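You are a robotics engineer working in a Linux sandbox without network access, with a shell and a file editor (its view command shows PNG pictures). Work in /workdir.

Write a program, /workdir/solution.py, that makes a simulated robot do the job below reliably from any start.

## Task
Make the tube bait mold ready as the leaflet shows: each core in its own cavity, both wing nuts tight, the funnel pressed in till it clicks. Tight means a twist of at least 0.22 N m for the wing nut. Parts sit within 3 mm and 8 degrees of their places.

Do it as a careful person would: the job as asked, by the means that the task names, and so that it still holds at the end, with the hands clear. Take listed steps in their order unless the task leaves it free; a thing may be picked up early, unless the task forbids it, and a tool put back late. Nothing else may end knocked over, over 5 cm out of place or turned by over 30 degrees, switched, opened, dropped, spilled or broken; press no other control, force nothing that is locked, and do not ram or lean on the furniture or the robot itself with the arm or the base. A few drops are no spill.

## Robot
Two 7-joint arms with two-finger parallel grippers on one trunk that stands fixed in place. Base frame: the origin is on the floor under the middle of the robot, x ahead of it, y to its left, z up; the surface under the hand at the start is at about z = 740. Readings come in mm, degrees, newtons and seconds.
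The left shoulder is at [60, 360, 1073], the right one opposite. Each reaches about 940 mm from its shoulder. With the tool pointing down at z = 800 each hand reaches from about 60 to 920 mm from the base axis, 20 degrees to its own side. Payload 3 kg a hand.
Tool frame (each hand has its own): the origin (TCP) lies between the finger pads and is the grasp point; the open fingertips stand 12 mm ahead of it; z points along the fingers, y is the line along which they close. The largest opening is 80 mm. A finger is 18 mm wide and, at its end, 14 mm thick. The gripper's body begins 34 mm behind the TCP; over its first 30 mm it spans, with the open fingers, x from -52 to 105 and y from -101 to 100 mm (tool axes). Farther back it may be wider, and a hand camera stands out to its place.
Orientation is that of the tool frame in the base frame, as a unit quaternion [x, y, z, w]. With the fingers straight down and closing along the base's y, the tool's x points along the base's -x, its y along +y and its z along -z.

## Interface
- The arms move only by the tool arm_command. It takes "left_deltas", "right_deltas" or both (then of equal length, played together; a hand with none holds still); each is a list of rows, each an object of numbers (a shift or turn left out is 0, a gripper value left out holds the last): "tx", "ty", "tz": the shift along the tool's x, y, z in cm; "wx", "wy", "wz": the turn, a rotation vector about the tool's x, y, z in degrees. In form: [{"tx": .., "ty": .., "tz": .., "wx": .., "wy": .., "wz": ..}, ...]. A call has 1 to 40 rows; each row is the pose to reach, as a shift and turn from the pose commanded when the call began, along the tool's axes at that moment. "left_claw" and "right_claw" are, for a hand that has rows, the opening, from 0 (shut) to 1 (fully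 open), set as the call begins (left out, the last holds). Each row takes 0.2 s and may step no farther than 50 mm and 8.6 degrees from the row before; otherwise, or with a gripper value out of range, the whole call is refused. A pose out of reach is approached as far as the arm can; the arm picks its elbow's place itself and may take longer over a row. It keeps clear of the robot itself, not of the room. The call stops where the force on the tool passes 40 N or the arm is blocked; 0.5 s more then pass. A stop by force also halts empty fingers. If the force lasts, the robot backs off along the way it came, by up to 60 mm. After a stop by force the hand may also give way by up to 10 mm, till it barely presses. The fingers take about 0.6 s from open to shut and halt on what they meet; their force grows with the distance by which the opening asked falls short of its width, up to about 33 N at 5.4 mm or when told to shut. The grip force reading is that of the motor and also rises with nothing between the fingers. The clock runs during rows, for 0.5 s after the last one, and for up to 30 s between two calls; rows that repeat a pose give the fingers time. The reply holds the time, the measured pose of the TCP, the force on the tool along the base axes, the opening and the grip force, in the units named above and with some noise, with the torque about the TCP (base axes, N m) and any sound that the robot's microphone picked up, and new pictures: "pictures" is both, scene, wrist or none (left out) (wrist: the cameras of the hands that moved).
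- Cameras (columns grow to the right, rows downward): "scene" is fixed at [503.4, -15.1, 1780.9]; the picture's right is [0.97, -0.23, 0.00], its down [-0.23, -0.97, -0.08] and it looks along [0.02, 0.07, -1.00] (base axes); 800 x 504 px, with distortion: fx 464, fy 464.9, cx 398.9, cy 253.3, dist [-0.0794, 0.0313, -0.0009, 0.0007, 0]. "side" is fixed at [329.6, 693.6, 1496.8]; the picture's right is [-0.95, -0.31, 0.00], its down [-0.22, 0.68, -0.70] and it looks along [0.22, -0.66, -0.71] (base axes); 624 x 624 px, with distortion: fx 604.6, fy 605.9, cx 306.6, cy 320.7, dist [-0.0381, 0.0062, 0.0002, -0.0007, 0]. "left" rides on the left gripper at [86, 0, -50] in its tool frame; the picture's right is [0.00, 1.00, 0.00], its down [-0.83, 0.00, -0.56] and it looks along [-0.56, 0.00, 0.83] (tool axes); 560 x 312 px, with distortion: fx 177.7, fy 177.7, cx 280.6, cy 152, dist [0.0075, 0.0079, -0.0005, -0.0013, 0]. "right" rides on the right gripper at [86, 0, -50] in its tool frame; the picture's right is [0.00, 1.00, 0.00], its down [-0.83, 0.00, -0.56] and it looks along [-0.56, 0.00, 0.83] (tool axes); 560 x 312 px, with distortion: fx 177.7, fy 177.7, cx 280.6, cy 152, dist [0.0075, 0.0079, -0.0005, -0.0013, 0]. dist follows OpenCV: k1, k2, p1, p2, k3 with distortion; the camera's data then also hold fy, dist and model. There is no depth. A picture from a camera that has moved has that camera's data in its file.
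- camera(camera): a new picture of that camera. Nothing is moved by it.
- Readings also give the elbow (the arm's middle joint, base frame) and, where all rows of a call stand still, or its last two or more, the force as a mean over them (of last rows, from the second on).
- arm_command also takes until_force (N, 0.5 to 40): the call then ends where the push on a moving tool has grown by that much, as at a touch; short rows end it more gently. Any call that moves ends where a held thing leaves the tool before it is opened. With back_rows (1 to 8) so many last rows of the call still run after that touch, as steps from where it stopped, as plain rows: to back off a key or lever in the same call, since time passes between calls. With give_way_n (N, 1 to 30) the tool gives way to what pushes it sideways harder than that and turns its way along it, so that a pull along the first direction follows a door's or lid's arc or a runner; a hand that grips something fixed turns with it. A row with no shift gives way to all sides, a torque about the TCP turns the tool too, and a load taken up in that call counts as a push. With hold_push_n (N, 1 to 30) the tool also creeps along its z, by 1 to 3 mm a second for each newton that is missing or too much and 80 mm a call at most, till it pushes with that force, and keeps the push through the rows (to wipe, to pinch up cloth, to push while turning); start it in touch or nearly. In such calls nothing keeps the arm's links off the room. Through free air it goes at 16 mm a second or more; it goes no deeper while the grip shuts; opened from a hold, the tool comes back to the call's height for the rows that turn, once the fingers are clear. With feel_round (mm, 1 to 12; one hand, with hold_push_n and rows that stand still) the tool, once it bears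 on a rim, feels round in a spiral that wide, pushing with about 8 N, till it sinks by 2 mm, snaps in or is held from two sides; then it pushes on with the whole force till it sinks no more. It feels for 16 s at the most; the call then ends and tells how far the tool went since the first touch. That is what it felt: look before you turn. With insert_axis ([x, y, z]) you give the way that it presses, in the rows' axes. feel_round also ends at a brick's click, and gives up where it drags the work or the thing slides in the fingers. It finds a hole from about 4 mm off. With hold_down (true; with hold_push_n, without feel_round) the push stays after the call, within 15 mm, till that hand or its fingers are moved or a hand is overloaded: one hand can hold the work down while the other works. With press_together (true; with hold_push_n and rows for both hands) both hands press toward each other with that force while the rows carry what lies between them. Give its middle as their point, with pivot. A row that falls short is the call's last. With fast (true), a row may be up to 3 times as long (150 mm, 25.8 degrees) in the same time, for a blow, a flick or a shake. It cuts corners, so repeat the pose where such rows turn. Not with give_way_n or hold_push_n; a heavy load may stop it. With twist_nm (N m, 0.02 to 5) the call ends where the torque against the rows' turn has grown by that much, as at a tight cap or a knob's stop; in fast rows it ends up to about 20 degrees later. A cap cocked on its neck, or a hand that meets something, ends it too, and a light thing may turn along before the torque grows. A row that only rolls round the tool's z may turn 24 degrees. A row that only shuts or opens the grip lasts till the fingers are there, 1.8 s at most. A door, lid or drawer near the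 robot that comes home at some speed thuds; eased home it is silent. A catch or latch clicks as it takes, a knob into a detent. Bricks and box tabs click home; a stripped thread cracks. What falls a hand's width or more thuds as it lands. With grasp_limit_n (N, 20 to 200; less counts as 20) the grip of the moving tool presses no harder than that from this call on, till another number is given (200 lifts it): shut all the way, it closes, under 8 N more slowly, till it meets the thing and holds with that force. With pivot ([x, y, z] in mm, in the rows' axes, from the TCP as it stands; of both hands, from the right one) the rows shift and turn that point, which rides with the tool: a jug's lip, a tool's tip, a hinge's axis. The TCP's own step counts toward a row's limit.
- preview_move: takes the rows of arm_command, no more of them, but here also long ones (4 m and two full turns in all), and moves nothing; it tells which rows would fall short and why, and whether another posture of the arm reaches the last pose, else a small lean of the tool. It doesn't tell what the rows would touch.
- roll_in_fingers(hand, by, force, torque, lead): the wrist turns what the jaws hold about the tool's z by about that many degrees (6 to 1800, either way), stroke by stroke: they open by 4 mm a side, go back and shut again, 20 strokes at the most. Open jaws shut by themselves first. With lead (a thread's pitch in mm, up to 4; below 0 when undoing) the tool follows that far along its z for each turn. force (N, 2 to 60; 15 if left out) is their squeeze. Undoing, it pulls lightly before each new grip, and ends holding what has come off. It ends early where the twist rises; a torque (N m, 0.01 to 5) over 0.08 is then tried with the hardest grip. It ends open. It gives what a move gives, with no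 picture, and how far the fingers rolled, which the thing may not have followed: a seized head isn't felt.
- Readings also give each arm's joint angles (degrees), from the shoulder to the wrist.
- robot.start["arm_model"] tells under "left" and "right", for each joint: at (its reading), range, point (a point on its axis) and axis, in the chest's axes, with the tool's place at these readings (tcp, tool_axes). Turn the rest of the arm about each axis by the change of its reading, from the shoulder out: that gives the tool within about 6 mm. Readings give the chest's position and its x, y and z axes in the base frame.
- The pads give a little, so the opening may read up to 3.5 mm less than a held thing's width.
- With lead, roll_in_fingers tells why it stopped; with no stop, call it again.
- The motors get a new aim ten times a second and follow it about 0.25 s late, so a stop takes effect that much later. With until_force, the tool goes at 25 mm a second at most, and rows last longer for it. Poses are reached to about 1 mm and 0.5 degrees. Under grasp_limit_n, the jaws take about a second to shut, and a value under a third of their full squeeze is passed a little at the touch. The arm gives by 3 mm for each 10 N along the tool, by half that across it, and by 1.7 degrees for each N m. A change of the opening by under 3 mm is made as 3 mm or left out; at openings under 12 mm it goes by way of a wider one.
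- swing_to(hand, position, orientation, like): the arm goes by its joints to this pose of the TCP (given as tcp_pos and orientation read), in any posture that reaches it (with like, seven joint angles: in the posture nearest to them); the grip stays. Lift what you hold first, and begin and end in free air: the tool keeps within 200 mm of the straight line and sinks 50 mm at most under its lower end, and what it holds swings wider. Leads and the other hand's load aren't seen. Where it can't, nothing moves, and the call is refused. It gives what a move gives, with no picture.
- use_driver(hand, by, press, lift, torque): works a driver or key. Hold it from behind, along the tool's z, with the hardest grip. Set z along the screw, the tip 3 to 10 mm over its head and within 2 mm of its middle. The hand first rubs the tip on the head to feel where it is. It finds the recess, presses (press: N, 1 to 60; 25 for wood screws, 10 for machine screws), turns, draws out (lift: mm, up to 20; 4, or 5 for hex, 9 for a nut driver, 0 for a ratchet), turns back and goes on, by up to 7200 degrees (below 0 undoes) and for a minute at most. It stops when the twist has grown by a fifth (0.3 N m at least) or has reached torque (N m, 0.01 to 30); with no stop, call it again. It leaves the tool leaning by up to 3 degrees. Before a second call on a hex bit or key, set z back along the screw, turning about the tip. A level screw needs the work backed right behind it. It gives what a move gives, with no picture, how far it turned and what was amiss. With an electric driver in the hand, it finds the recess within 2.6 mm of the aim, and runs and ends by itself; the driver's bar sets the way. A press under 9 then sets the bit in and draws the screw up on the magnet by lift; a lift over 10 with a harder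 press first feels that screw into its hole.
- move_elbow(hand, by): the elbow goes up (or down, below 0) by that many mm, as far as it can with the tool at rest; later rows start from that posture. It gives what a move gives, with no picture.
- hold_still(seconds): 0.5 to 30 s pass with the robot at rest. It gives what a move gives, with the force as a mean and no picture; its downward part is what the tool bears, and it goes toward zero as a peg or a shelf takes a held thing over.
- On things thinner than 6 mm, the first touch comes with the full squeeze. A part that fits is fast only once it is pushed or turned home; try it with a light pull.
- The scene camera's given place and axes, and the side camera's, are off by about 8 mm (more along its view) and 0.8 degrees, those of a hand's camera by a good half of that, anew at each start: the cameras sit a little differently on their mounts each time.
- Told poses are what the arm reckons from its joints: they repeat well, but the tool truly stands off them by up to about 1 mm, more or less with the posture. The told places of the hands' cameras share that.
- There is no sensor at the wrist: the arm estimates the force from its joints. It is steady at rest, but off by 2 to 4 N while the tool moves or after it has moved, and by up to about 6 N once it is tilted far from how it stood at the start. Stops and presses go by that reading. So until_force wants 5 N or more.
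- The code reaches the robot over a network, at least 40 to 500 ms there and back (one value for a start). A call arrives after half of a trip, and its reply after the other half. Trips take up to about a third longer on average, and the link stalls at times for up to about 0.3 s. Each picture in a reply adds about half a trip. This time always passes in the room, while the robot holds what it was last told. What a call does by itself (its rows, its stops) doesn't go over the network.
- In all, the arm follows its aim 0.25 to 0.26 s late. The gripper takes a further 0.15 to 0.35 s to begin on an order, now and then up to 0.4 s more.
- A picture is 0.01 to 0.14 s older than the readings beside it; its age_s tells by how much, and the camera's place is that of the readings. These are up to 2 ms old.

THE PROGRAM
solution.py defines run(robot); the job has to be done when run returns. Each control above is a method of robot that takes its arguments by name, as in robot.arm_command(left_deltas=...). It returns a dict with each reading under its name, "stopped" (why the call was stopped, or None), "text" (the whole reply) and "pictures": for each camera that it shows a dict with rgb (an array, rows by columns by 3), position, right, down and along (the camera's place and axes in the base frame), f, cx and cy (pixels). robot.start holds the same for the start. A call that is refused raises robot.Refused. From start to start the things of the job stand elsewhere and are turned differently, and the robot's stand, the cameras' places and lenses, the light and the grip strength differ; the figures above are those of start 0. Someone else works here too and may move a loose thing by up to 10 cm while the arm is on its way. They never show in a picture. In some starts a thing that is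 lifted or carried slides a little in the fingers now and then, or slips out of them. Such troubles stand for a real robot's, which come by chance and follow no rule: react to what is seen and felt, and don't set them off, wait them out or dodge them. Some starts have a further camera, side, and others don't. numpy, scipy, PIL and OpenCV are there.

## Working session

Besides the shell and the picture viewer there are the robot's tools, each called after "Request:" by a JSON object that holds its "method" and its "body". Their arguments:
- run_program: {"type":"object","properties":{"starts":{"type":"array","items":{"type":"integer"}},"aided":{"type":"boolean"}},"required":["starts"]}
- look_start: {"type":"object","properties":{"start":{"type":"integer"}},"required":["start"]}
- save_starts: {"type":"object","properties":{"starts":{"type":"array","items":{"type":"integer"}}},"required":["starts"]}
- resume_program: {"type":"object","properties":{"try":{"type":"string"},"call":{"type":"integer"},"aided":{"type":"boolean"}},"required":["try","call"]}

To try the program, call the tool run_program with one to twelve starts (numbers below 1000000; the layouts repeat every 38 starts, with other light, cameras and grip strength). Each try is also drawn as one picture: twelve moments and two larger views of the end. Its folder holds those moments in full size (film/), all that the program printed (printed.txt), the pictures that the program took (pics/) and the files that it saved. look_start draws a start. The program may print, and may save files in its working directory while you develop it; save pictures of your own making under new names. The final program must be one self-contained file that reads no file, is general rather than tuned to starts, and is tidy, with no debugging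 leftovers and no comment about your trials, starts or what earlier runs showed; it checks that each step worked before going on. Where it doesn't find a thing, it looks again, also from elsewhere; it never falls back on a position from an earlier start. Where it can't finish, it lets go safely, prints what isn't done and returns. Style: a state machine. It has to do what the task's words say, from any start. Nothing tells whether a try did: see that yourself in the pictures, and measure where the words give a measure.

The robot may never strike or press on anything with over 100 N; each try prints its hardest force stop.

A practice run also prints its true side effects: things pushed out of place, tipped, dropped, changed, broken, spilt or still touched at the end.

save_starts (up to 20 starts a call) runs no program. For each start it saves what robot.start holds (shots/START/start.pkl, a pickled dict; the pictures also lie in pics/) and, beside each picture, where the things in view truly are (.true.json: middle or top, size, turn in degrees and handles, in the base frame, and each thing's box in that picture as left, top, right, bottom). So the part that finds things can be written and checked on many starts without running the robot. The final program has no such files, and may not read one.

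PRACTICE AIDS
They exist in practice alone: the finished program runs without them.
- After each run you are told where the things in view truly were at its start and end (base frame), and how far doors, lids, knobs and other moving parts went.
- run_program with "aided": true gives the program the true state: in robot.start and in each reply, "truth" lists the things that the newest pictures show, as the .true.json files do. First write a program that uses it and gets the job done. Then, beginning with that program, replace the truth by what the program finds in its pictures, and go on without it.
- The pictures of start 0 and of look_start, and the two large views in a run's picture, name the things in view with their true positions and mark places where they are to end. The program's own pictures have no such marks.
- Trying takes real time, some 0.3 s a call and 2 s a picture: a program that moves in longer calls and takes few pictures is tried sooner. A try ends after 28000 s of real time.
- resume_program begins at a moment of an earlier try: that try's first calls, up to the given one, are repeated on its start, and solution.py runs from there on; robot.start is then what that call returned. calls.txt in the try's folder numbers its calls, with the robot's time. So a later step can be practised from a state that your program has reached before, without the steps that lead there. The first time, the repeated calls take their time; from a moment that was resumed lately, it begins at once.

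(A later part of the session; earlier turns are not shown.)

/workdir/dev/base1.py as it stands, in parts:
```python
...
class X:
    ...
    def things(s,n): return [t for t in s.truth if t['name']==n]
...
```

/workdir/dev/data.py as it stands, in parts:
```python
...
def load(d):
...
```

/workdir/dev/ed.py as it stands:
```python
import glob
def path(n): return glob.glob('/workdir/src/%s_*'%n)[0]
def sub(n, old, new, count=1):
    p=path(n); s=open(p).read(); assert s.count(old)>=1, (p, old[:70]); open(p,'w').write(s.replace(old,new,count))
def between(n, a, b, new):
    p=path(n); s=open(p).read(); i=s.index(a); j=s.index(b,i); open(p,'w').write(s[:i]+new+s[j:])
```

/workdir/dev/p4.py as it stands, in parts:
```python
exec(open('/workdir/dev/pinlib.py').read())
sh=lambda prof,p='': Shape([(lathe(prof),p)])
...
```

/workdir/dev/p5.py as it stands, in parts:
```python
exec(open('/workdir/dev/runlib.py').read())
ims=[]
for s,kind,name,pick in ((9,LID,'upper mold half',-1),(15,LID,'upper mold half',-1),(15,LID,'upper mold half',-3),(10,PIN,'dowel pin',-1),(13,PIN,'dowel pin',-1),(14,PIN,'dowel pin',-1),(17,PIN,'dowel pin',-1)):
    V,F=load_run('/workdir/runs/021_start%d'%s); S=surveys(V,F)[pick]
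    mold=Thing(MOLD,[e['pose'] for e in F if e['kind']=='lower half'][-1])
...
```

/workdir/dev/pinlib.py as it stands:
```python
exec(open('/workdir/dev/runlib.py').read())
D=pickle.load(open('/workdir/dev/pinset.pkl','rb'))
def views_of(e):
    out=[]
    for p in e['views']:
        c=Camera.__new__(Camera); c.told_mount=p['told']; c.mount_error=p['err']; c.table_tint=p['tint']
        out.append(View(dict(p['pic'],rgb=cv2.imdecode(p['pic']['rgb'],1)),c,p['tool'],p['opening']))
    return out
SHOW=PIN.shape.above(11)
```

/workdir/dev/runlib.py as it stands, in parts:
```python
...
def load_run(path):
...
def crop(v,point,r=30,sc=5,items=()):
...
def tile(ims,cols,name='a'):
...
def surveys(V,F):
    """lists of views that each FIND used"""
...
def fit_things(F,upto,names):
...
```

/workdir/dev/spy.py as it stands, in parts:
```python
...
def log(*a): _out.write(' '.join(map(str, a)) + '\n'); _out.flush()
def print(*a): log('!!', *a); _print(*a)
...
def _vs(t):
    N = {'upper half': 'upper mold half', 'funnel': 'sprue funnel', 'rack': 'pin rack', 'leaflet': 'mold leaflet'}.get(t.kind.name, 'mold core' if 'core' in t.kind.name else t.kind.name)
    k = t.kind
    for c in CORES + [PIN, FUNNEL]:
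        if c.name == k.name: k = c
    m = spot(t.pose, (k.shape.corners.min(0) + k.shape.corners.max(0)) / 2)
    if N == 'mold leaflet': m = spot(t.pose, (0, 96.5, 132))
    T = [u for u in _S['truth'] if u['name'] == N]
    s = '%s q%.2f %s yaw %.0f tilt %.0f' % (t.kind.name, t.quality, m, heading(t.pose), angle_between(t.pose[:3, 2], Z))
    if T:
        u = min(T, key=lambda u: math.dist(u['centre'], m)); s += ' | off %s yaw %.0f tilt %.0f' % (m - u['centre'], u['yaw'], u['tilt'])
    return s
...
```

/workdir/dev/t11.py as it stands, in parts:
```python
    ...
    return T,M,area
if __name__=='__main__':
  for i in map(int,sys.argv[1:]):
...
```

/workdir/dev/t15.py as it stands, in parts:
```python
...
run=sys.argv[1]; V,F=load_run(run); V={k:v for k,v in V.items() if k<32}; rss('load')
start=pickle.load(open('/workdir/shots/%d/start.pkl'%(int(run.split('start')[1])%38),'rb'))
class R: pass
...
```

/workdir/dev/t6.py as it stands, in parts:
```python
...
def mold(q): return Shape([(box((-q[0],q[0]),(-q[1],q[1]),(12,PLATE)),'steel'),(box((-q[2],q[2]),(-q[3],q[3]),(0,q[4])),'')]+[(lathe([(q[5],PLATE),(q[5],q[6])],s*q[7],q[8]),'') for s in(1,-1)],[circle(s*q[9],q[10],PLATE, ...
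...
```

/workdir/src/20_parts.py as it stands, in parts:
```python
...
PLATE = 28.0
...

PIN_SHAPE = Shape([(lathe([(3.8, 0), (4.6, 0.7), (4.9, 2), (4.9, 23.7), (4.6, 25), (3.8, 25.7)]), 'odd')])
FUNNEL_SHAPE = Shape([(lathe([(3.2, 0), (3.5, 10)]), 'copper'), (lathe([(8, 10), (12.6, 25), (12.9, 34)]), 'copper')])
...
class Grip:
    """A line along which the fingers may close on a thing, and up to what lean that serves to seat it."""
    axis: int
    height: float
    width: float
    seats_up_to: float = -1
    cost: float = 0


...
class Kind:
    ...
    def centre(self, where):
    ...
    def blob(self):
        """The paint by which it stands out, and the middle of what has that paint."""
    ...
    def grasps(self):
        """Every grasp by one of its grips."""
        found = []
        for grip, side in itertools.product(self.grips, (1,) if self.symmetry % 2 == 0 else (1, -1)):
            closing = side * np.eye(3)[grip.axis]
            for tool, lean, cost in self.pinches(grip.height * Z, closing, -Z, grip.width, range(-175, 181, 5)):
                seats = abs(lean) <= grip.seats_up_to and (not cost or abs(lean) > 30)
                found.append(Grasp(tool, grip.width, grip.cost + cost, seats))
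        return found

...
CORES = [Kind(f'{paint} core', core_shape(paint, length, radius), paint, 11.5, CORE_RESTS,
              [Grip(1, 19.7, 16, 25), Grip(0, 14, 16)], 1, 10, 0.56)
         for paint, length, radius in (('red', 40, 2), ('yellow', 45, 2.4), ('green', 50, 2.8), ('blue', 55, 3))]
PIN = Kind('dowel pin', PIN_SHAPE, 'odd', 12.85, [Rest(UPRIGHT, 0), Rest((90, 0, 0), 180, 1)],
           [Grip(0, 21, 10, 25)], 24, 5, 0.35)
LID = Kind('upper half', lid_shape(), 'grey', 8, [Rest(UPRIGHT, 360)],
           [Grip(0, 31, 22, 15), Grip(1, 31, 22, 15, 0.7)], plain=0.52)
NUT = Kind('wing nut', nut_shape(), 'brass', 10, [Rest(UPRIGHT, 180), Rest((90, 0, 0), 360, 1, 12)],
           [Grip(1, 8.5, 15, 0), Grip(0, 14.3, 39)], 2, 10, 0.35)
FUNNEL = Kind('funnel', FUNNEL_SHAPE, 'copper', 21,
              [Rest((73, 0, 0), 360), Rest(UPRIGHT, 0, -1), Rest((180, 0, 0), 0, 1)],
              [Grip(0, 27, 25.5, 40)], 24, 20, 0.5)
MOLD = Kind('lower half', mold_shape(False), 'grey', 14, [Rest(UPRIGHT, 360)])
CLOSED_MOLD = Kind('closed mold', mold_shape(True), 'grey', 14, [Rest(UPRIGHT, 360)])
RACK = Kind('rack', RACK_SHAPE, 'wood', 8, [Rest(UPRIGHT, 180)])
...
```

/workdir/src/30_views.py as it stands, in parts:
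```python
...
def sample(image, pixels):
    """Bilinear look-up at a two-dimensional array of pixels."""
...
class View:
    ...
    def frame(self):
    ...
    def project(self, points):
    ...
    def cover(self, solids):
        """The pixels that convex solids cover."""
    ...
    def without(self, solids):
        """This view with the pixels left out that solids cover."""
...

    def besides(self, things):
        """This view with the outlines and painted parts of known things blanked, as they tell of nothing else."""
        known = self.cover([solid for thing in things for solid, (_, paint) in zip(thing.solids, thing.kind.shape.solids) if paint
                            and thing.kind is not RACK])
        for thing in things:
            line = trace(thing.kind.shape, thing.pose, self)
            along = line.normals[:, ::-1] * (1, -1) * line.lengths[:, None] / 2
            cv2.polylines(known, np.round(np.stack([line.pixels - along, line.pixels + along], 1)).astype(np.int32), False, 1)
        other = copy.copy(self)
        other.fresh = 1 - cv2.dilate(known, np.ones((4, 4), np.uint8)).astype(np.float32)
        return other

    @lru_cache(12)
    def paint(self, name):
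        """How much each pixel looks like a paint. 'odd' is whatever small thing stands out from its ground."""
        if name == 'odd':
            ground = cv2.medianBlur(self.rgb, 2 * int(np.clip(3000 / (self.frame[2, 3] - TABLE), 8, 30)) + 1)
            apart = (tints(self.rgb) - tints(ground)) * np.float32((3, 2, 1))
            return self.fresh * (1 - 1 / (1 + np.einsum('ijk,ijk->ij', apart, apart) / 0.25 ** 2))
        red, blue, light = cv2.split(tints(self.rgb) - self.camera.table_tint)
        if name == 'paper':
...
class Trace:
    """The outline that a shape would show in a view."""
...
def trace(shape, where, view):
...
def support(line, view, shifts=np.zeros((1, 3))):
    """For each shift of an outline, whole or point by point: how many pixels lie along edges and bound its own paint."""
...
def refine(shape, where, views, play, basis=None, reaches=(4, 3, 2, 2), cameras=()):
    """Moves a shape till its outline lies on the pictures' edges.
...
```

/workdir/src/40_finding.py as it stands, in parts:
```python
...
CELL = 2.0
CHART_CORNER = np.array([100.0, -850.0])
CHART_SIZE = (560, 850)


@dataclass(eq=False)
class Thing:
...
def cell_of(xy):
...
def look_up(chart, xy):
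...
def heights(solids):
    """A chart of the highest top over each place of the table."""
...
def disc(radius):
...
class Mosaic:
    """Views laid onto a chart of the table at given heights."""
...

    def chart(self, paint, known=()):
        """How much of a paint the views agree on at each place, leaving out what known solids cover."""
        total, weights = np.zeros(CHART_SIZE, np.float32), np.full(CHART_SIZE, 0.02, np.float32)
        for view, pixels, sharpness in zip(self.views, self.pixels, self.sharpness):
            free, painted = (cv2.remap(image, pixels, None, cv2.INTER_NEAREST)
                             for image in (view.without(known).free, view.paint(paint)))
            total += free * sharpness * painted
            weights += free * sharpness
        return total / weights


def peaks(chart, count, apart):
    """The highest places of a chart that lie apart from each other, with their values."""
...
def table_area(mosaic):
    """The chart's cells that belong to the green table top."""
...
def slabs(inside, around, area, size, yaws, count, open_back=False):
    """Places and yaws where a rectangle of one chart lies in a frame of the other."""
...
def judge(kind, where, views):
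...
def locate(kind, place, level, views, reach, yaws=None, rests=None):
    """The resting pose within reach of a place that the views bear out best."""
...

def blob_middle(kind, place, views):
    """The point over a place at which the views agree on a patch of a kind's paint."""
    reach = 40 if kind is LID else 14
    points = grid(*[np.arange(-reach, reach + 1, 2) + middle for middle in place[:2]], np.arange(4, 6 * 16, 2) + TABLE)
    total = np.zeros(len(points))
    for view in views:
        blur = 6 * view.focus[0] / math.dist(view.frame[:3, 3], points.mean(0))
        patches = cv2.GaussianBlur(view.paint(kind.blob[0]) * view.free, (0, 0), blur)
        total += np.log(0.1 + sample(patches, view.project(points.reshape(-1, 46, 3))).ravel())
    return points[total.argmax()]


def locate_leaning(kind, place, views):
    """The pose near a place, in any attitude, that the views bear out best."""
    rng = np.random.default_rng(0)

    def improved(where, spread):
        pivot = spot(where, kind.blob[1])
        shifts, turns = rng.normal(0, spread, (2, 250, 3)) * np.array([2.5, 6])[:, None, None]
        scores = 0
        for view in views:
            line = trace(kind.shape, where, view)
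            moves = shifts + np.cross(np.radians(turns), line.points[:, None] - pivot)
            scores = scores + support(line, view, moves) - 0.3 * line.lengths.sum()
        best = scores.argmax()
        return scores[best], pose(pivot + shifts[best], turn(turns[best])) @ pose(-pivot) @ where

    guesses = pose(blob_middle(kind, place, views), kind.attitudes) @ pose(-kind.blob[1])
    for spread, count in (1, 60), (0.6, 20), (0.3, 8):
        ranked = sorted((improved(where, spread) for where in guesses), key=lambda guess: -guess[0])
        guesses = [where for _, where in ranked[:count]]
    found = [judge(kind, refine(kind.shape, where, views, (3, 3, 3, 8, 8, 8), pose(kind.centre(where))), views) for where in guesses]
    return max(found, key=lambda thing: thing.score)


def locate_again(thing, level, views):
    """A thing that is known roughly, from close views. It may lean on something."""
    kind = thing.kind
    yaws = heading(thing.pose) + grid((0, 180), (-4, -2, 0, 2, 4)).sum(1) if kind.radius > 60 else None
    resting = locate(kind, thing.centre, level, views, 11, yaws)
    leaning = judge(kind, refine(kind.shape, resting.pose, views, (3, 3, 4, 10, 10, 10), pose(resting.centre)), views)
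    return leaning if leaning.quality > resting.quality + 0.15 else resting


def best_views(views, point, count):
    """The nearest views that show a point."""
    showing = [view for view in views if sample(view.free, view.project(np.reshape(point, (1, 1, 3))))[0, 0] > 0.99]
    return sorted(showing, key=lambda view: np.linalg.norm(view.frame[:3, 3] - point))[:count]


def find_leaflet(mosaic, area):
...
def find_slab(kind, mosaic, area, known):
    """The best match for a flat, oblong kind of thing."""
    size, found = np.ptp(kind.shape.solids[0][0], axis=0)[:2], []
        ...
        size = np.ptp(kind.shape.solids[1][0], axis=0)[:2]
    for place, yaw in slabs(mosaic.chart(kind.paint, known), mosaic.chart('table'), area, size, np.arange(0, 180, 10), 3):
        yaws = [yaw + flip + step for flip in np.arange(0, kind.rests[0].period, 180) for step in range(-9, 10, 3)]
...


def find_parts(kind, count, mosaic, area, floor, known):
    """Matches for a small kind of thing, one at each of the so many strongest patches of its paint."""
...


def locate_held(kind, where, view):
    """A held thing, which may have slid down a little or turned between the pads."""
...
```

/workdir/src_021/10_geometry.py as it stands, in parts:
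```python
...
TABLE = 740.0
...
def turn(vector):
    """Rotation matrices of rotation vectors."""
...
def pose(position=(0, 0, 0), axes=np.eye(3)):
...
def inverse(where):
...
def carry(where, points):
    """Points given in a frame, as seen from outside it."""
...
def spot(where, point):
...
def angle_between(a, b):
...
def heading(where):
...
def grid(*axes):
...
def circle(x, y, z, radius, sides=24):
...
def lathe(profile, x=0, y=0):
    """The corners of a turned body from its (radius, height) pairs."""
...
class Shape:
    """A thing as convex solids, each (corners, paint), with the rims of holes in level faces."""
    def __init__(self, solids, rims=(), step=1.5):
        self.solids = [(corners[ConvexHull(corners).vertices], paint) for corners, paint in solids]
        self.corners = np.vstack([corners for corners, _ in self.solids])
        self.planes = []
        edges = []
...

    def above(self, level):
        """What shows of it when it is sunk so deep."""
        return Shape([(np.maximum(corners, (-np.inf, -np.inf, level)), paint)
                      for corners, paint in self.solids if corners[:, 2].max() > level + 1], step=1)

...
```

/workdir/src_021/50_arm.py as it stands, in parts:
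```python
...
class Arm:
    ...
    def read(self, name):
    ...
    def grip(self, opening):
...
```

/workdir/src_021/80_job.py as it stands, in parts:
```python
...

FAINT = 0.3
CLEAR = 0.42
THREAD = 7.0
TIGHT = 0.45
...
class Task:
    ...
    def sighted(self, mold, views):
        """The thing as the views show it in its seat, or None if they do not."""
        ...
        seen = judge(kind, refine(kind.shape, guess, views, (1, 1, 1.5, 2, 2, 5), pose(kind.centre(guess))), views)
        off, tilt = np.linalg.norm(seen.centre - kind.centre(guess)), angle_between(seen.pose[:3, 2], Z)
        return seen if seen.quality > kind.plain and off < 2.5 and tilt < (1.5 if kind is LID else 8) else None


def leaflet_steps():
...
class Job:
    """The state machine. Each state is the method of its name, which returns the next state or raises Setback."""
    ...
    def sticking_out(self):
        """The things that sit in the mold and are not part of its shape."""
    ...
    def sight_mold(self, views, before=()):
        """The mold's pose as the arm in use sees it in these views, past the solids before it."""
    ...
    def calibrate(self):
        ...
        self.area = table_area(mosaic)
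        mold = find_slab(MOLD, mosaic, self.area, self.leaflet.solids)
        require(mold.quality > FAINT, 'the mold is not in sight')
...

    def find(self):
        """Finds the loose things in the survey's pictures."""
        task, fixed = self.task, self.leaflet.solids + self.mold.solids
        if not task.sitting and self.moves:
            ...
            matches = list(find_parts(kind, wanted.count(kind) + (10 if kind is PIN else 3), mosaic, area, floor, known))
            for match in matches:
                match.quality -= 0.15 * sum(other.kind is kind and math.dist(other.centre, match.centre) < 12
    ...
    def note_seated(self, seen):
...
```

View /workdir/view/a.png

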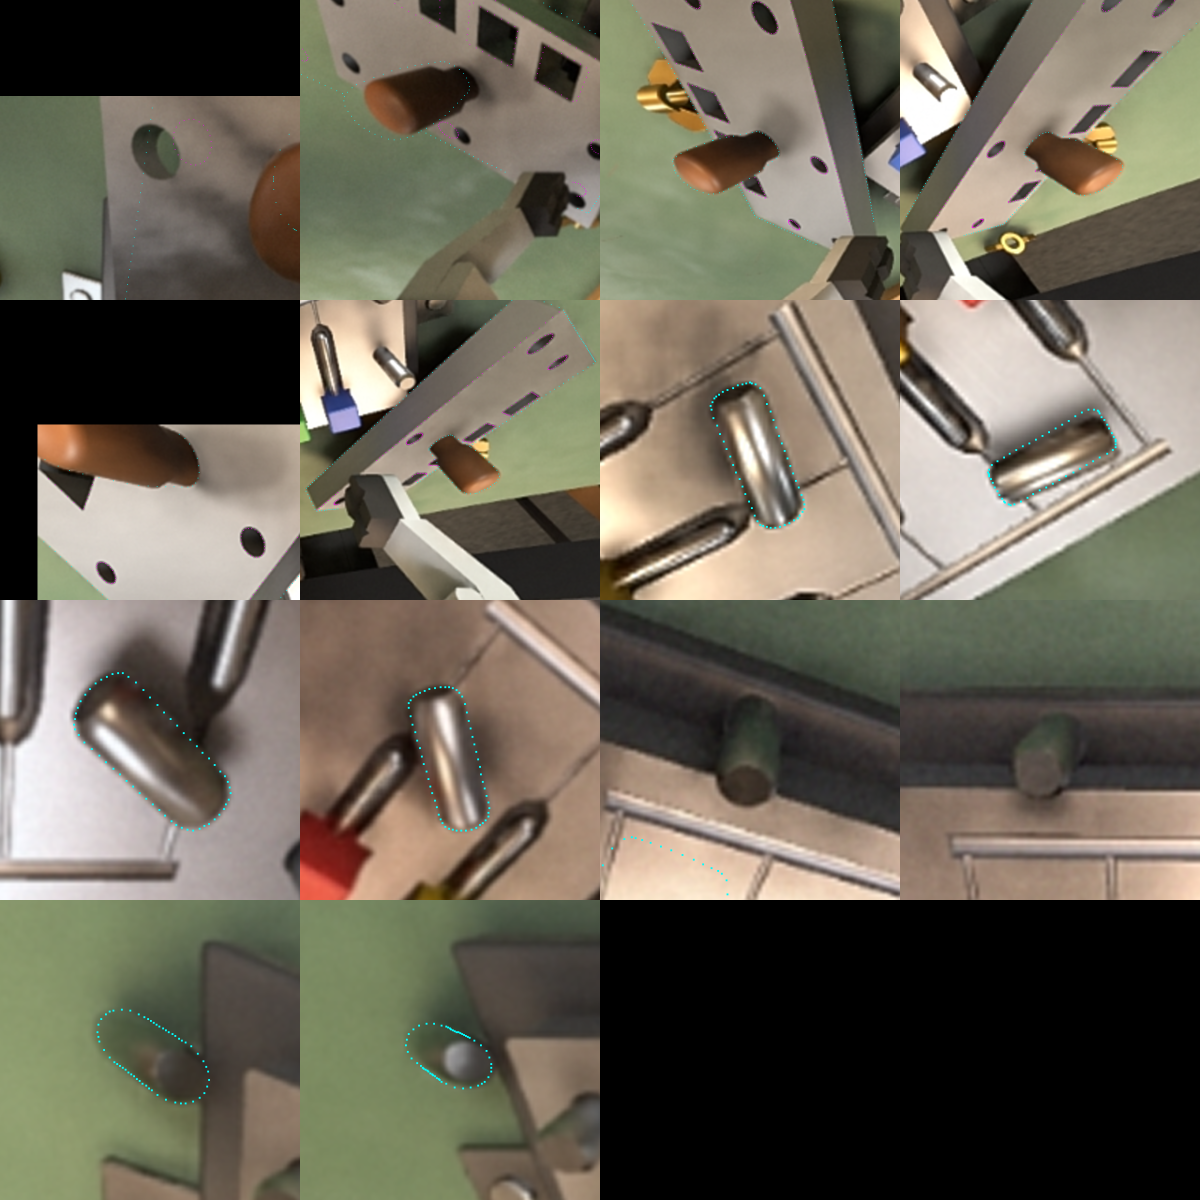

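```bash
cd /workdir && cat > /tmp/e2.py <<'EOF'
exec(open('/workdir/dev/ed.py').read())
sub(10,'''        self.corners = np.vstack([corners for corners, _ in self.solids])
''','''        self.corners, self.rims = np.vstack([corners for corners, _ in self.solids]), list(rims)
''')
sub(10,"if corners[:, 2].max() > level + 1], step=1)","if corners[:, 2].max() > level + 1], self.rims, 1)")
sub(20,"PIN_SHAPE = Shape([(lathe([(3.8, 0), (4.6, 0.7), (4.9, 2), (4.9, 23.7), (4.6, 25), (3.8, 25.7)]), 'odd')])",
       "PIN_SHAPE = Shape([(lathe([(3.8, 0), (4.6, 0.7), (4.9, 2), (4.9, 23.7), (4.6, 25), (3.8, 25.7)]), 'odd')],\n                  [circle(0, 0, 25.7, 4.1)])")
between(30,"    def besides(self, things):","    @lru_cache(12)",'''    def besides(self, things):
        """This view with known things blanked, all but their broad grey faces, on which something else may lie."""
        known = np.zeros(self.rgb.shape[:2], np.uint8)
        for thing in things:
            shape, line = thing.kind.shape, trace(thing.kind.shape, thing.pose, self)
            parts = [corners for corners, paint in shape.solids if paint or np.ptp(corners, axis=0).max() < 60]
            known |= self.cover([carry(thing.pose, corners) for corners in parts + shape.rims])
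            along = line.normals[:, ::-1] * (1, -1) * line.lengths[:, None] / 2
            cv2.polylines(known, np.int32(np.stack([line.pixels - along, line.pixels + along], 1).round()), False, 1)
        other = copy.copy(self)
        other.fresh = 1 - cv2.dilate(known, np.ones((3, 3), np.uint8)).astype(np.float32)
        return other

''')
between(40,"def blob_middle(","def locate_leaning",'''def blob_middle(kind, place, level, views):
    """The point over a place at which the views agree on a patch of a kind's paint."""
    reach, rise = (40, 70) if kind is LID else (14, 26)
    levels = np.arange(TABLE + 4, level + rise, 2)
    points = grid(*[np.arange(-reach, reach + 1, 2) + middle for middle in place[:2]], levels)
    total = np.zeros(len(points))
    for view in views:
        blur = 6 * view.focus[0] / math.dist(view.frame[:3, 3], points.mean(0))
        patches = cv2.GaussianBlur(view.paint(kind.blob[0]) * view.free, (0, 0), blur)
        total += np.log(0.1 + sample(patches, view.project(points.reshape(-1, len(levels), 3))).ravel())
    return points[total.argmax()]


''')
sub(40,"def locate_leaning(kind, place, views):","def locate_leaning(kind, place, level, views):")
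sub(40,"blob_middle(kind, place, views), kind.attitudes)","blob_middle(kind, place, level, views), kind.attitudes)")
EOF
python3 /tmp/e2.py && cat > dev/p6.py <<'EOF'
exec(open('/workdir/dev/pinlib.py').read())
import collections
S=[(e,views_of(e)) for e in D if e['fit'] in('again','judge','found','held','sighted') and e['off']<4 and (abs(e['pose'][2,2])<.7 or sum(e['ns'])%2==0)]
def ev(tag,shape):
    G=collections.defaultdict(list)
    for e,vs in S:
        sh=shape.above(11) if e['fit']=='sighted' else shape; k=replace(PIN,shape=sh)
        w=refine(sh,e['pose'],vs,(2,2,.3 if e['fit'] not in('held','sighted') else 1.5,.1,.1,3),pose(PIN.centre(e['pose'])),(3,2,2))
        G[('up' if abs(e['pose'][2,2])>.7 else 'ly')+e['fit']].append((judge(k,w,vs).quality,math.dist(PIN.centre(w)[:2],e['u']['centre'][:2])))
    print(tag); print('   '+'\n   '.join('%s n%d q%s off%s'%(g,len(G[g]),np.percentile(np.array(G[g])[:,0],[0,10,50]),np.percentile(np.array(G[g])[:,1],[50,90,100])) for g in sorted(G)))
R=[(3.8, 0), (4.6, 0.7), (4.9, 2), (4.9, 23.7), (4.6, 25), (3.8, 25.7)]
ev('old',Shape([(lathe([(4.2, 0), (4.9, 0.9), (4.9, 24.8), (4.1, 25.7)]), '')]))
ev('oldodd',Shape([(lathe([(4.2, 0), (4.9, 0.9), (4.9, 24.8), (4.1, 25.7)]), 'odd')]))
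ev('round',Shape([(lathe(R),'odd')]))
ev('round rim',Shape([(lathe(R),'odd')],[circle(0,0,25.7,4.1)]))
EOF
python3 dev/p6.py
```

```text
old
   lyagain n24 q[0.39 0.42 0.48] off[1.04 2.14 3.82]
   lyfound n19 q[0.4  0.41 0.48] off[1.25 1.97 3.75]
   lyjudge n19 q[0.2  0.37 0.46] off[0.95 2.33 3.05]
   upfound n67 q[0.44 0.58 0.65] off[0.63 1.31 2.42]
   upheld n12 q[0.28 0.34 0.5 ] off[0.94 1.11 1.39]
   upjudge n22 q[0.42 0.46 0.62] off[1.1  1.59 2.38]
   upsighted n16 q[0.3  0.46 0.55] off[0.65 0.91 1.95]
oldodd
   lyagain n24 q[0.51 0.62 0.75] off[1.04 2.14 3.82]
   lyfound n19 q[0.56 0.57 0.71] off[1.25 1.97 3.75]
   lyjudge n19 q[0.38 0.52 0.67] off[0.95 2.33 3.05]
   upfound n67 q[0.67 1.   1.13] off[0.63 1.31 2.42]
   upheld n12 q[0.3  0.32 0.6 ] off[0.94 1.11 1.39]
   upjudge n22 q[0.49 0.67 1.02] off[1.1  1.59 2.38]
   upsighted n16 q[0.49 0.58 0.77] off[0.65 0.91 1.95]
round
   lyagain n24 q[0.55 0.66 0.82] off[1.03 2.17 3.72]
   lyfound n19 q[0.62 0.64 0.83] off[1.44 2.03 3.85]
   lyjudge n19 q[0.44 0.54 0.74] off[1.   2.32 3.  ]
   upfound n67 q[0.64 1.15 1.28] off[0.62 1.36 2.41]
   upheld n12 q[0.4  0.42 0.64] off[0.67 0.92 0.96]
   upjudge n22 q[0.44 0.78 1.14] off[1.   1.63 2.04]
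   upsighted n16 q[0.49 0.65 0.84] off[0.66 0.91 1.99]
round rim
   lyagain n24 q[0.55 0.66 0.79] off[1.03 2.1  3.72]
   lyfound n19 q[0.61 0.64 0.78] off[1.38 1.92 3.79]
   lyjudge n19 q[0.44 0.54 0.67] off[0.97 2.32 3.  ]
   upfound n67 q[0.7  0.99 1.1 ] off[0.63 1.28 2.31]
   upheld n12 q[0.29 0.31 0.63] off[0.66 0.95 0.97]
   upjudge n22 q[0.53 0.67 1.02] off[0.99 1.57 2.24]
   upsighted n16 q[0.5  0.6  0.77] off[0.58 0.91 1.95]
```

```bash
cd /workdir && cat > /tmp/e3.py <<'EOF'
exec(open('/workdir/dev/ed.py').read())
# ---- parts: grips by heading
sub(20,'''    """A line along which the fingers may close on a thing, and up to what lean that serves to seat it."""
    axis: int''','''    """A line along which the fingers may close on a thing, and up to what lean that serves to seat it."""
    heading: float''')
sub(20,"closing = side * np.eye(3)[grip.axis]","closing = side * turn(grip.heading * Z)[:, 0]")
sub(20,"[Grip(1, 19.7, 16, 25), Grip(0, 14, 16)]","[Grip(90, 19.7, 16, 25), Grip(0, 14, 16)]")
sub(20,"[Grip(0, 21, 10, 25)], 24, 5, 0.35)","[Grip(0, 21, 10, 45)], 24, 5, 0.4)")
sub(20,"[Grip(0, 31, 22, 15), Grip(1, 31, 22, 15, 0.7)], plain=0.52)","[Grip(0, 31, 22, 15), Grip(90, 31, 22, 15, 0.7), Grip(45, 31, 22, 15, 1), Grip(135, 31, 22, 15, 1)], plain=0.52)")
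sub(20,"[Grip(1, 8.5, 15, 0), Grip(0, 14.3, 39)]","[Grip(90, 8.5, 15, 0), Grip(0, 14.3, 39)]")
# ---- finding
between(40,"def locate_again(","def best_views",'''def locate_again(thing, level, views):
    """A thing that is known roughly, from close views. It may lean on something."""
    kind = thing.kind
    yaws = heading(thing.pose) + grid((0, 180), (-4, -2, 0, 2, 4)).sum(1) if kind.radius > 60 else None
    resting = locate(kind, thing.centre, level, views, 11, yaws)
    if kind is MOLD:
        return resting
    found = [settled(kind, where, views) for where in (resting.pose, thing.pose)]
    if max(match.quality for match in found + [resting]) < SURE:
        found.append(locate_leaning(kind, spot(thing.pose, kind.blob[1]), level, views))
    leaning = max(found, key=lambda match: match.score)
    return leaning if leaning.quality > resting.quality + 0.15 else resting


''')
sub(40,'''    found = [judge(kind, refine(kind.shape, where, views, (3, 3, 3, 8, 8, 8), pose(kind.centre(where))), views) for where in guesses]
    return max(found, key=lambda thing: thing.score)
''','''    return max((settled(kind, where, views) for where in guesses), key=lambda thing: thing.score)
''')
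sub(40,"def blob_middle(",'''def settled(kind, where, views):
    """The match near a pose, which may be off in every way."""
    return judge(kind, refine(kind.shape, where, views, (3, 3, 4, 10, 10, 10), pose(kind.centre(where))), views)


def blob_middle(''')
sub(40,"CHART_SIZE = (560, 850)\n","CHART_SIZE = (560, 850)\nFAINT, CLEAR, SURE = 0.3, 0.42, 0.75\n")
sub(80,"FAINT = 0.3\nCLEAR = 0.42\n","")
between(40,"    def chart(self, paint, known=()):","            total +=",'''    def chart(self, paint, known=()):
        """How much of a paint the views agree on at each place, leaving out known things."""
        total, weights = np.zeros(CHART_SIZE, np.float32), np.full(CHART_SIZE, 0.02, np.float32)
        for view, pixels, sharpness in zip(self.views, self.pixels, self.sharpness):
            free = view.free * view.besides(known).fresh
            free, painted = (cv2.remap(image, pixels, None, cv2.INTER_NEAREST) for image in (free, view.paint(paint)))
''')
between(40,"def find_parts(","def locate_held",'''def find_lid(mosaic, area, known):
    """The upper half, lying flat or else leaning, in which case it is found by its knob."""
    lid = find_slab(LID, mosaic, area, known)
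    if lid.quality < SURE:
        knobs = cv2.GaussianBlur(Mosaic(mosaic.views, TABLE + 50).chart('knob', known) * area, (0, 0), 8 / CELL)
        for place, _ in peaks(knobs, 4, 50):
            near = best_views(mosaic.views, np.append(place, TABLE + 50), 4)
            if near and lid.quality < SURE:
                lid = max(lid, locate_leaning(LID, place, TABLE + PLATE, near), key=lambda thing: thing.quality)
    return lid


def find_parts(kind, count, mosaic, area, floor, known):
    """Matches for a small kind of thing, one at each of the so many strongest patches of its paint."""
    chart = cv2.GaussianBlur(mosaic.chart(kind.paint, known) * area, (0, 0), (3 if kind is PIN else 5) / CELL)
    for place, value in peaks(chart, count, 18 if kind is PIN else 22):
        level = look_up(floor, place)
        near = best_views(mosaic.views, np.append(place, level + 8), 3)
        if value > 0.08 and near:
            near = [view.besides(known) for view in near] if kind is PIN else near
            levels = {look_up(floor, place + step) for step in grid((-5, 5), (-5, 5))}
            yield max((locate(kind, place, level, near, 8) for level in levels), key=lambda thing: thing.score)


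def shows_through(thing, behind, where, views):
    """How plainly those edges of a shape show that a thing before it ought to hide."""
    total = length = 0
    for view in views:
        line = trace(behind, where, view)
        if len(line.points):
            hidden = sample(cv2.erode(view.cover(thing.solids), np.ones((3, 3), np.uint8)), line.pixels[None])[0] > 0
            line = Trace(*(field[hidden] for field in vars(line).values()))
            total, length = total + support(line, view)[0], length + line.lengths.sum()
    return total / (length + 3)


''')
sub(40,'''    for place, yaw in slabs(mosaic.chart(kind.paint, known), mosaic.chart('table'), area, size, np.arange(0, 180, 10), 3):''',
'''    inside = mosaic.chart(kind.paint, known, whole=True)
    for place, yaw in slabs(inside, mosaic.chart('table'), area, size, np.arange(0, 180, 10), 3):''')
sub(40,"def chart(self, paint, known=()):","def chart(self, paint, known=(), whole=False):")
sub(40,"            free = view.free * view.besides(known).fresh\n","""            if whole:
                free = view.without([solid for thing in known for solid in thing.solids]).free
            else:
                free = view.free * view.besides(known).fresh
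""")
# ---- job
sub(80,'''        off, tilt = np.linalg.norm(seen.centre - kind.centre(guess)), angle_between(seen.pose[:3, 2], Z)
''','''        off, tilt = np.linalg.norm(seen.centre - kind.centre(guess)), angle_between(seen.pose[:3, 2], Z)
        if self.kind is PIN and shows_through(seen, MOLD.shape, mold, views) > 0.45:
            return None
''')
sub(80,"mold = find_slab(MOLD, mosaic, self.area, self.leaflet.solids)","mold = find_slab(MOLD, mosaic, self.area, [self.leaflet])")
between(80,"        task, fixed = self.task, self.leaflet.solids","            for match in matches:",'''        task, fixed = self.task, [self.leaflet, self.mold]
        if not task.sitting and self.moves:
            self.note_seated(task.sighted(self.sight_mold(self.views[-3:]), self.views[-3:]))
        wanted = [task.kind for task in self.tasks if not task.sitting]
        mosaic = Mosaic(self.views, TABLE + 8)
        rack = find_slab(RACK, mosaic, self.area, fixed)
        self.rack = rack if rack.quality > CLEAR else self.rack
        racks = [self.rack] if self.rack else []
        self.loose = [find_lid(mosaic, self.area, fixed + racks)] if LID in wanted else []
        self.loose = [thing for thing in self.loose if thing.quality > FAINT]
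        floor = self.floor()
        area = cv2.erode(self.area * (heights(self.leaflet.solids) <= TABLE), disc(4))
        del mosaic
        mosaic = Mosaic(self.views, floor + 9)
        for kind in filter(wanted.count, CORES + [FUNNEL, NUT, PIN]):
            known = [self.leaflet] + self.loose + self.sticking_out() + ([] if kind in CORES else racks + [self.mold])
            matches = list(find_parts(kind, wanted.count(kind) + (14 if kind is PIN else 3), mosaic, area, floor, known))
''')
EOF
python3 /tmp/e3.py && cat > dev/t16.py <<'EOF'
exec(open('/workdir/dev/runlib.py').read())
# t16.py RUNGLOB [last n]: FIND on the recorded surveys, against the truth
NAME={'dowel pin':'dowel pin','upper half':'upper mold half','wing nut':'wing nut','funnel':'sprue funnel'}
def mkjob(run,V,F,S):
    start=pickle.load(open('/workdir/shots/%d/start.pkl'%(int(run.split('start')[1])%38),'rb'))
    class R: pass
    R.start=start; R.Refused=KeyError
    job=Job(R); T=fit_things(F,S[-1].n,('leaflet','lower half'))
    job.leaflet,job.mold,job.views=T['leaflet'],T['lower half'],S
    job.area=table_area(Mosaic(surveys(V,F)[0],TABLE+8))
    names=[t.name for t in job.tasks]; k=names.index(S[-1].e['task']); job.task=job.tasks[k]
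    for t in job.tasks[:k]:
        t.sitting=Thing(t.showing,job.mold.pose@t.seat); t.fastened=True
        if t.kind is LID: job.mold.kind=CLOSED_MOLD
    for a in job.arms: a.mold=job.mold.pose
    return job
def report(job,S):
    U={(u['name'],tuple(u['centre'])):u for v in S for u in v.truth}.values(); out=[]
    for t in job.loose:
        m=spot(t.pose,(t.kind.shape.corners.min(0)+t.kind.shape.corners.max(0))/2)
        off=min([math.dist(u['centre'],m) for u in U if u['name']==NAME.get(t.kind.name,'mold core')] or [999])
        out.append('%s %.2f%s'%(t.kind.name.split()[0 if 'core' in t.kind.name else -1],t.quality,'' if off<4 else ' OFF%.0f'%off))
    miss=len([t for t in job.tasks if not t.sitting])-len(job.loose)
    return ', '.join(out)+(' MISSING %d'%miss if miss else '')
if __name__=='__main__' and len(sys.argv)>1:
  for run in sorted(glob.glob('/workdir/runs/'+sys.argv[1])):
    V,F=load_run(run); SS=surveys(V,F)
    for k,S in list(enumerate(SS))[-int(sys.argv[2]):] if sys.argv[2]!='0' else [(0,SS[0])]:
        if len(S)<8: continue
        t0=time.time(); job=mkjob(run,V,F,S); job.find()
        print(run.split('/')[-1],k,job.task.name,'|',report(job,S),'%.0fs'%(time.time()-t0),flush=True)
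EOF
(python3 dev/t16.py '021_start1[0234]' 2 > /tmp/a.txt 2>&1 & python3 dev/t16.py '021_start1[567]' 2 > /tmp/b.txt 2>&1; python3 dev/t16.py '021_start9' 5 >> /tmp/b.txt 2>&1; wait); cat /tmp/a.txt /tmp/b.txt
```

```text
021_start10 6 first dowel pin | half 0.96, funnel 0.97, nut 0.96, nut 0.76, pin 0.61 OFF371, pin 0.48 OFF109 24s
021_start10 7 first dowel pin | half 0.92, funnel 1.00, nut 0.87, nut 0.87, pin 0.93, pin 0.46 OFF111 16s
021_start12 6 second dowel pin | half 0.98, funnel 1.01, nut 0.87, nut 0.75, pin 1.10 18s
021_start12 7 second dowel pin | half 0.94, funnel 1.09, nut 0.96, nut 0.86, pin 1.06 15s
021_start13 10 first dowel pin | half 0.98, funnel 0.98 OFF22, nut 0.87, nut 0.53, pin 1.09, pin 0.73 22s
021_start13 11 second dowel pin | half 0.96, funnel 0.71, nut 0.85, nut 0.55, pin 0.58 OFF170 32s
021_start14 7 second dowel pin | half 0.90, funnel 0.86, nut 0.93, nut 0.85, pin 0.65 OFF386 13s
021_start14 8 first dowel pin | half 1.01, funnel 1.12, nut 0.99, nut 0.88, pin 0.52 OFF667, pin 0.44 OFF414 18s
021_start15 12 upper half | half 0.91, funnel 1.09, nut 0.63, nut 0.59 23s
021_start15 13 upper half | half 0.90, funnel 1.16, nut 0.67, nut 0.49 32s
021_start16 5 second dowel pin | half 0.90, funnel 1.11, nut 0.96, nut 0.79, pin 0.73 15s
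021_start16 6 second dowel pin | half 0.94, funnel 1.00, nut 0.97, nut 0.87, pin 0.82 13s
021_start17 6 first dowel pin | half 1.00, funnel 0.93, nut 0.85, nut 0.82, pin 1.00, pin 0.50 OFF151 22s
021_start17 7 second dowel pin | half 1.00, funnel 1.08, nut 0.80, nut 0.80, pin 0.54 OFF335 30s
021_start9 4 blue core | half 0.91, blue 0.38 OFF9, funnel 1.13, nut 0.97, nut 0.85, pin 1.07, pin 1.04 17s
021_start9 5 second dowel pin | half 0.94, funnel 1.22, nut 1.00, nut 0.85, pin 0.97 14s
021_start9 6 upper half | half 0.80, funnel 1.12, nut 0.90, nut 0.85 27s
021_start9 7 yellow core | half 0.84, yellow 0.32 OFF143, funnel 1.16, nut 1.02, nut 0.42 OFF10, pin 0.46 OFF234, pin 0.45 OFF355 MISSING 2 50s
021_start9 8 yellow core | half 0.48 OFF529, yellow 0.34 OFF5, funnel 1.20, nut 1.00, nut 0.85, pin 0.43 OFF235, pin 0.41 OFF443 MISSING 2 51s
```

```bash
cd /workdir && cat > dev/p7.py <<'EOF'
import sys; A=sys.argv[1:]; sys.argv=sys.argv[:1]
exec(open('/workdir/dev/t16.py').read())
_fp=find_parts; ims=[]
def find_parts(kind,count,mosaic,area,floor,known):
    if kind is PIN:
        chart = cv2.GaussianBlur(mosaic.chart(kind.paint, known) * area, (0, 0), 3/CELL)
        P=list(peaks(chart,80,18)); r=[(k,round(float(v),2),round(math.dist(p,c[:2]))) for k,(p,v) in enumerate(P) if math.dist(p,c[:2])<12]
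        near=[v.besides(known) for v in best_views(mosaic.views,c,3)]
        print('   rank',r,'top',[round(float(v),2) for _,v in P[:16:3]],'true match %.2f'%locate(PIN,c,look_up(floor,c),near,8).quality,'leaning %.2f'%locate_leaning(PIN,c,look_up(floor,c),near).quality)
        i,j=cell_of(job.mold.centre); im=np.dstack([np.uint8(np.clip(chart[i-70:i+70,j-70:j+70]*400,0,255))]*3); im=cv2.resize(im,None,fx=2,fy=2)
        q=(cell_of(c)-(i-70,j-70))*2; cv2.circle(im,(int(q[1]),int(q[0])),14,(255,0,0)); ims.append(im)
        ims.append(cv2.resize(np.dstack([np.uint8(near[0].paint('odd')*255)]*3)//2+near[0].rgb//2,(502,280)))
    return _fp(kind,count,mosaic,area,floor,known) if kind is not PIN else []
for a in A:
    s,k=map(int,a.split(':')); run='/workdir/runs/021_start%d'%s; V,F=load_run(run); S=surveys(V,F)[k]; job=mkjob(run,V,F,S)
    c=np.array([u['centre'] for v in S for u in v.truth if u['name']=='dowel pin' and abs(abs(spot(inverse(job.mold.pose),u['centre'])[0])-68)>2 and math.dist(u['centre'],job.mold.centre)<130][-1])
    print(a,c); job.find()
W=[np.hstack(ims[k:k+2]) for k in range(0,len(ims),2)]; tile(W,2)
EOF
python3 dev/p7.py 10:6 13:11 14:7 17:7
```

```text
10:6 [688. 156. 773.]
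   rank [(29, 0.62, 8), (49, 0.55, 10)] top [0.88, 0.82, 0.78, 0.77, 0.75, 0.73] true match 0.84 leaning 0.89
13:11 [678.  15. 773.]
   rank [(18, 0.69, 6)] top [0.89, 0.8, 0.77, 0.73, 0.72, 0.7] true match 0.74 leaning 0.74
14:7 [671.  54. 765.]
   rank [(11, 0.73, 2)] top [0.88, 0.79, 0.79, 0.75, 0.73, 0.72] true match 0.28 leaning 0.51
17:7 [707.  83. 752.]
   rank [(12, 0.71, 1)] top [0.85, 0.8, 0.79, 0.75, 0.71, 0.66] true match 0.43 leaning 0.60
```

View /workdir/view/a.png

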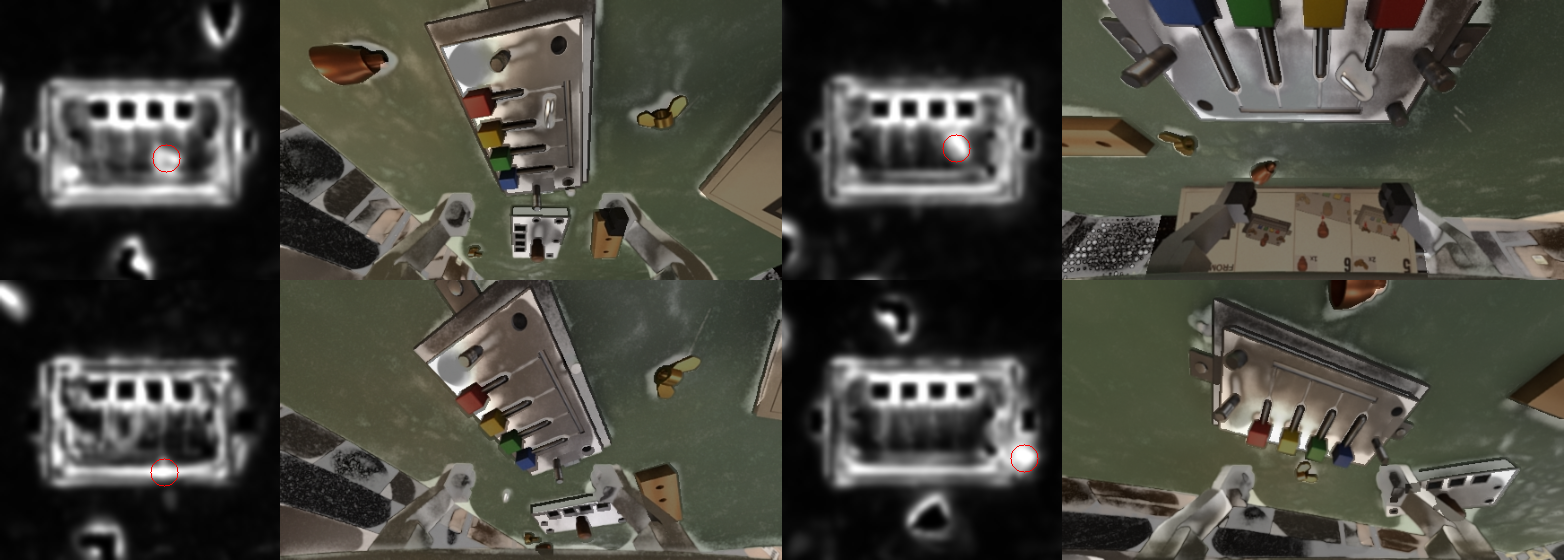

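```bash
cd /workdir && cat > dev/p8.py <<'EOF'
import sys; A=sys.argv[1:]; sys.argv=sys.argv[:1]
exec(open('/workdir/dev/t16.py').read())
_fp=find_parts; ims=[]
def find_parts(kind,count,mosaic,area,floor,known):
    M=list(_fp(kind,count,mosaic,area,floor,known))
    if kind is PIN:
        for t in sorted(M,key=lambda t:-t.quality)[:4]:
            vs=best_views(mosaic.views,t.centre,3); print(a,len(ims)//2,'%.2f score %.0f'%(t.quality,t.score),t.centre,[round(math.dist(v.frame[:3,3],t.centre)) for v in vs])
            ims.extend(crop(v,t.centre,25,3,[(PIN.shape,t.pose)]) for v in (vs*2)[:2])
    return M
for a in A:
    s,k=map(int,a.split(':')); run='/workdir/runs/021_start%d'%s; V,F=load_run(run); S=surveys(V,F)[k]; job=mkjob(run,V,F,S); job.find()
tile(ims,8)
EOF
python3 dev/p8.py 10:6 13:11 14:7 17:7
```

```text
10:6 0 0.61 score 50 [1060.7   -21.17  744.89] [439, 440, 450]
10:6 1 0.48 score 51 [790.61 130.88 744.9 ] [194, 211, 212]
10:6 2 0.42 score 31 [ 507.46 -159.29  744.91] [242, 252, 264]
10:6 3 0.36 score 28 [629.73 139.7  773.29] [122, 124, 126]
13:11 4 0.58 score 114 [819.43 -75.05 744.75] [198, 200, 201]
13:11 5 0.53 score 79 [636.22 -19.66 774.98] [123, 125, 126]
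13:11 6 0.48 score 22 [1086.45  162.31  744.9 ] [444, 448, 508]
13:11 7 0.44 score 19 [1106.73 -612.82  744.93] [450, 473, 481]
14:7 8 0.65 score 32 [1003.06  248.92  744.88] [551, 612]
14:7 9 0.49 score 17 [1042.01 -572.    745.01] [526]
14:7 10 0.48 score 22 [994.31 315.4  744.88] [447, 511]
14:7 11 0.48 score 17 [1045.31 -572.37  744.93] [528]
17:7 12 0.54 score 44 [ 850.37 -249.86  744.91] [250, 274, 279]
17:7 13 0.54 score 39 [1072.21  112.35  744.89] [427, 449, 455]
17:7 14 0.44 score 53 [701.19  82.52 744.92] [169, 180, 184]
17:7 15 0.30 score 7 [637.29 -19.97 775.  ] [124, 126, 126]
```

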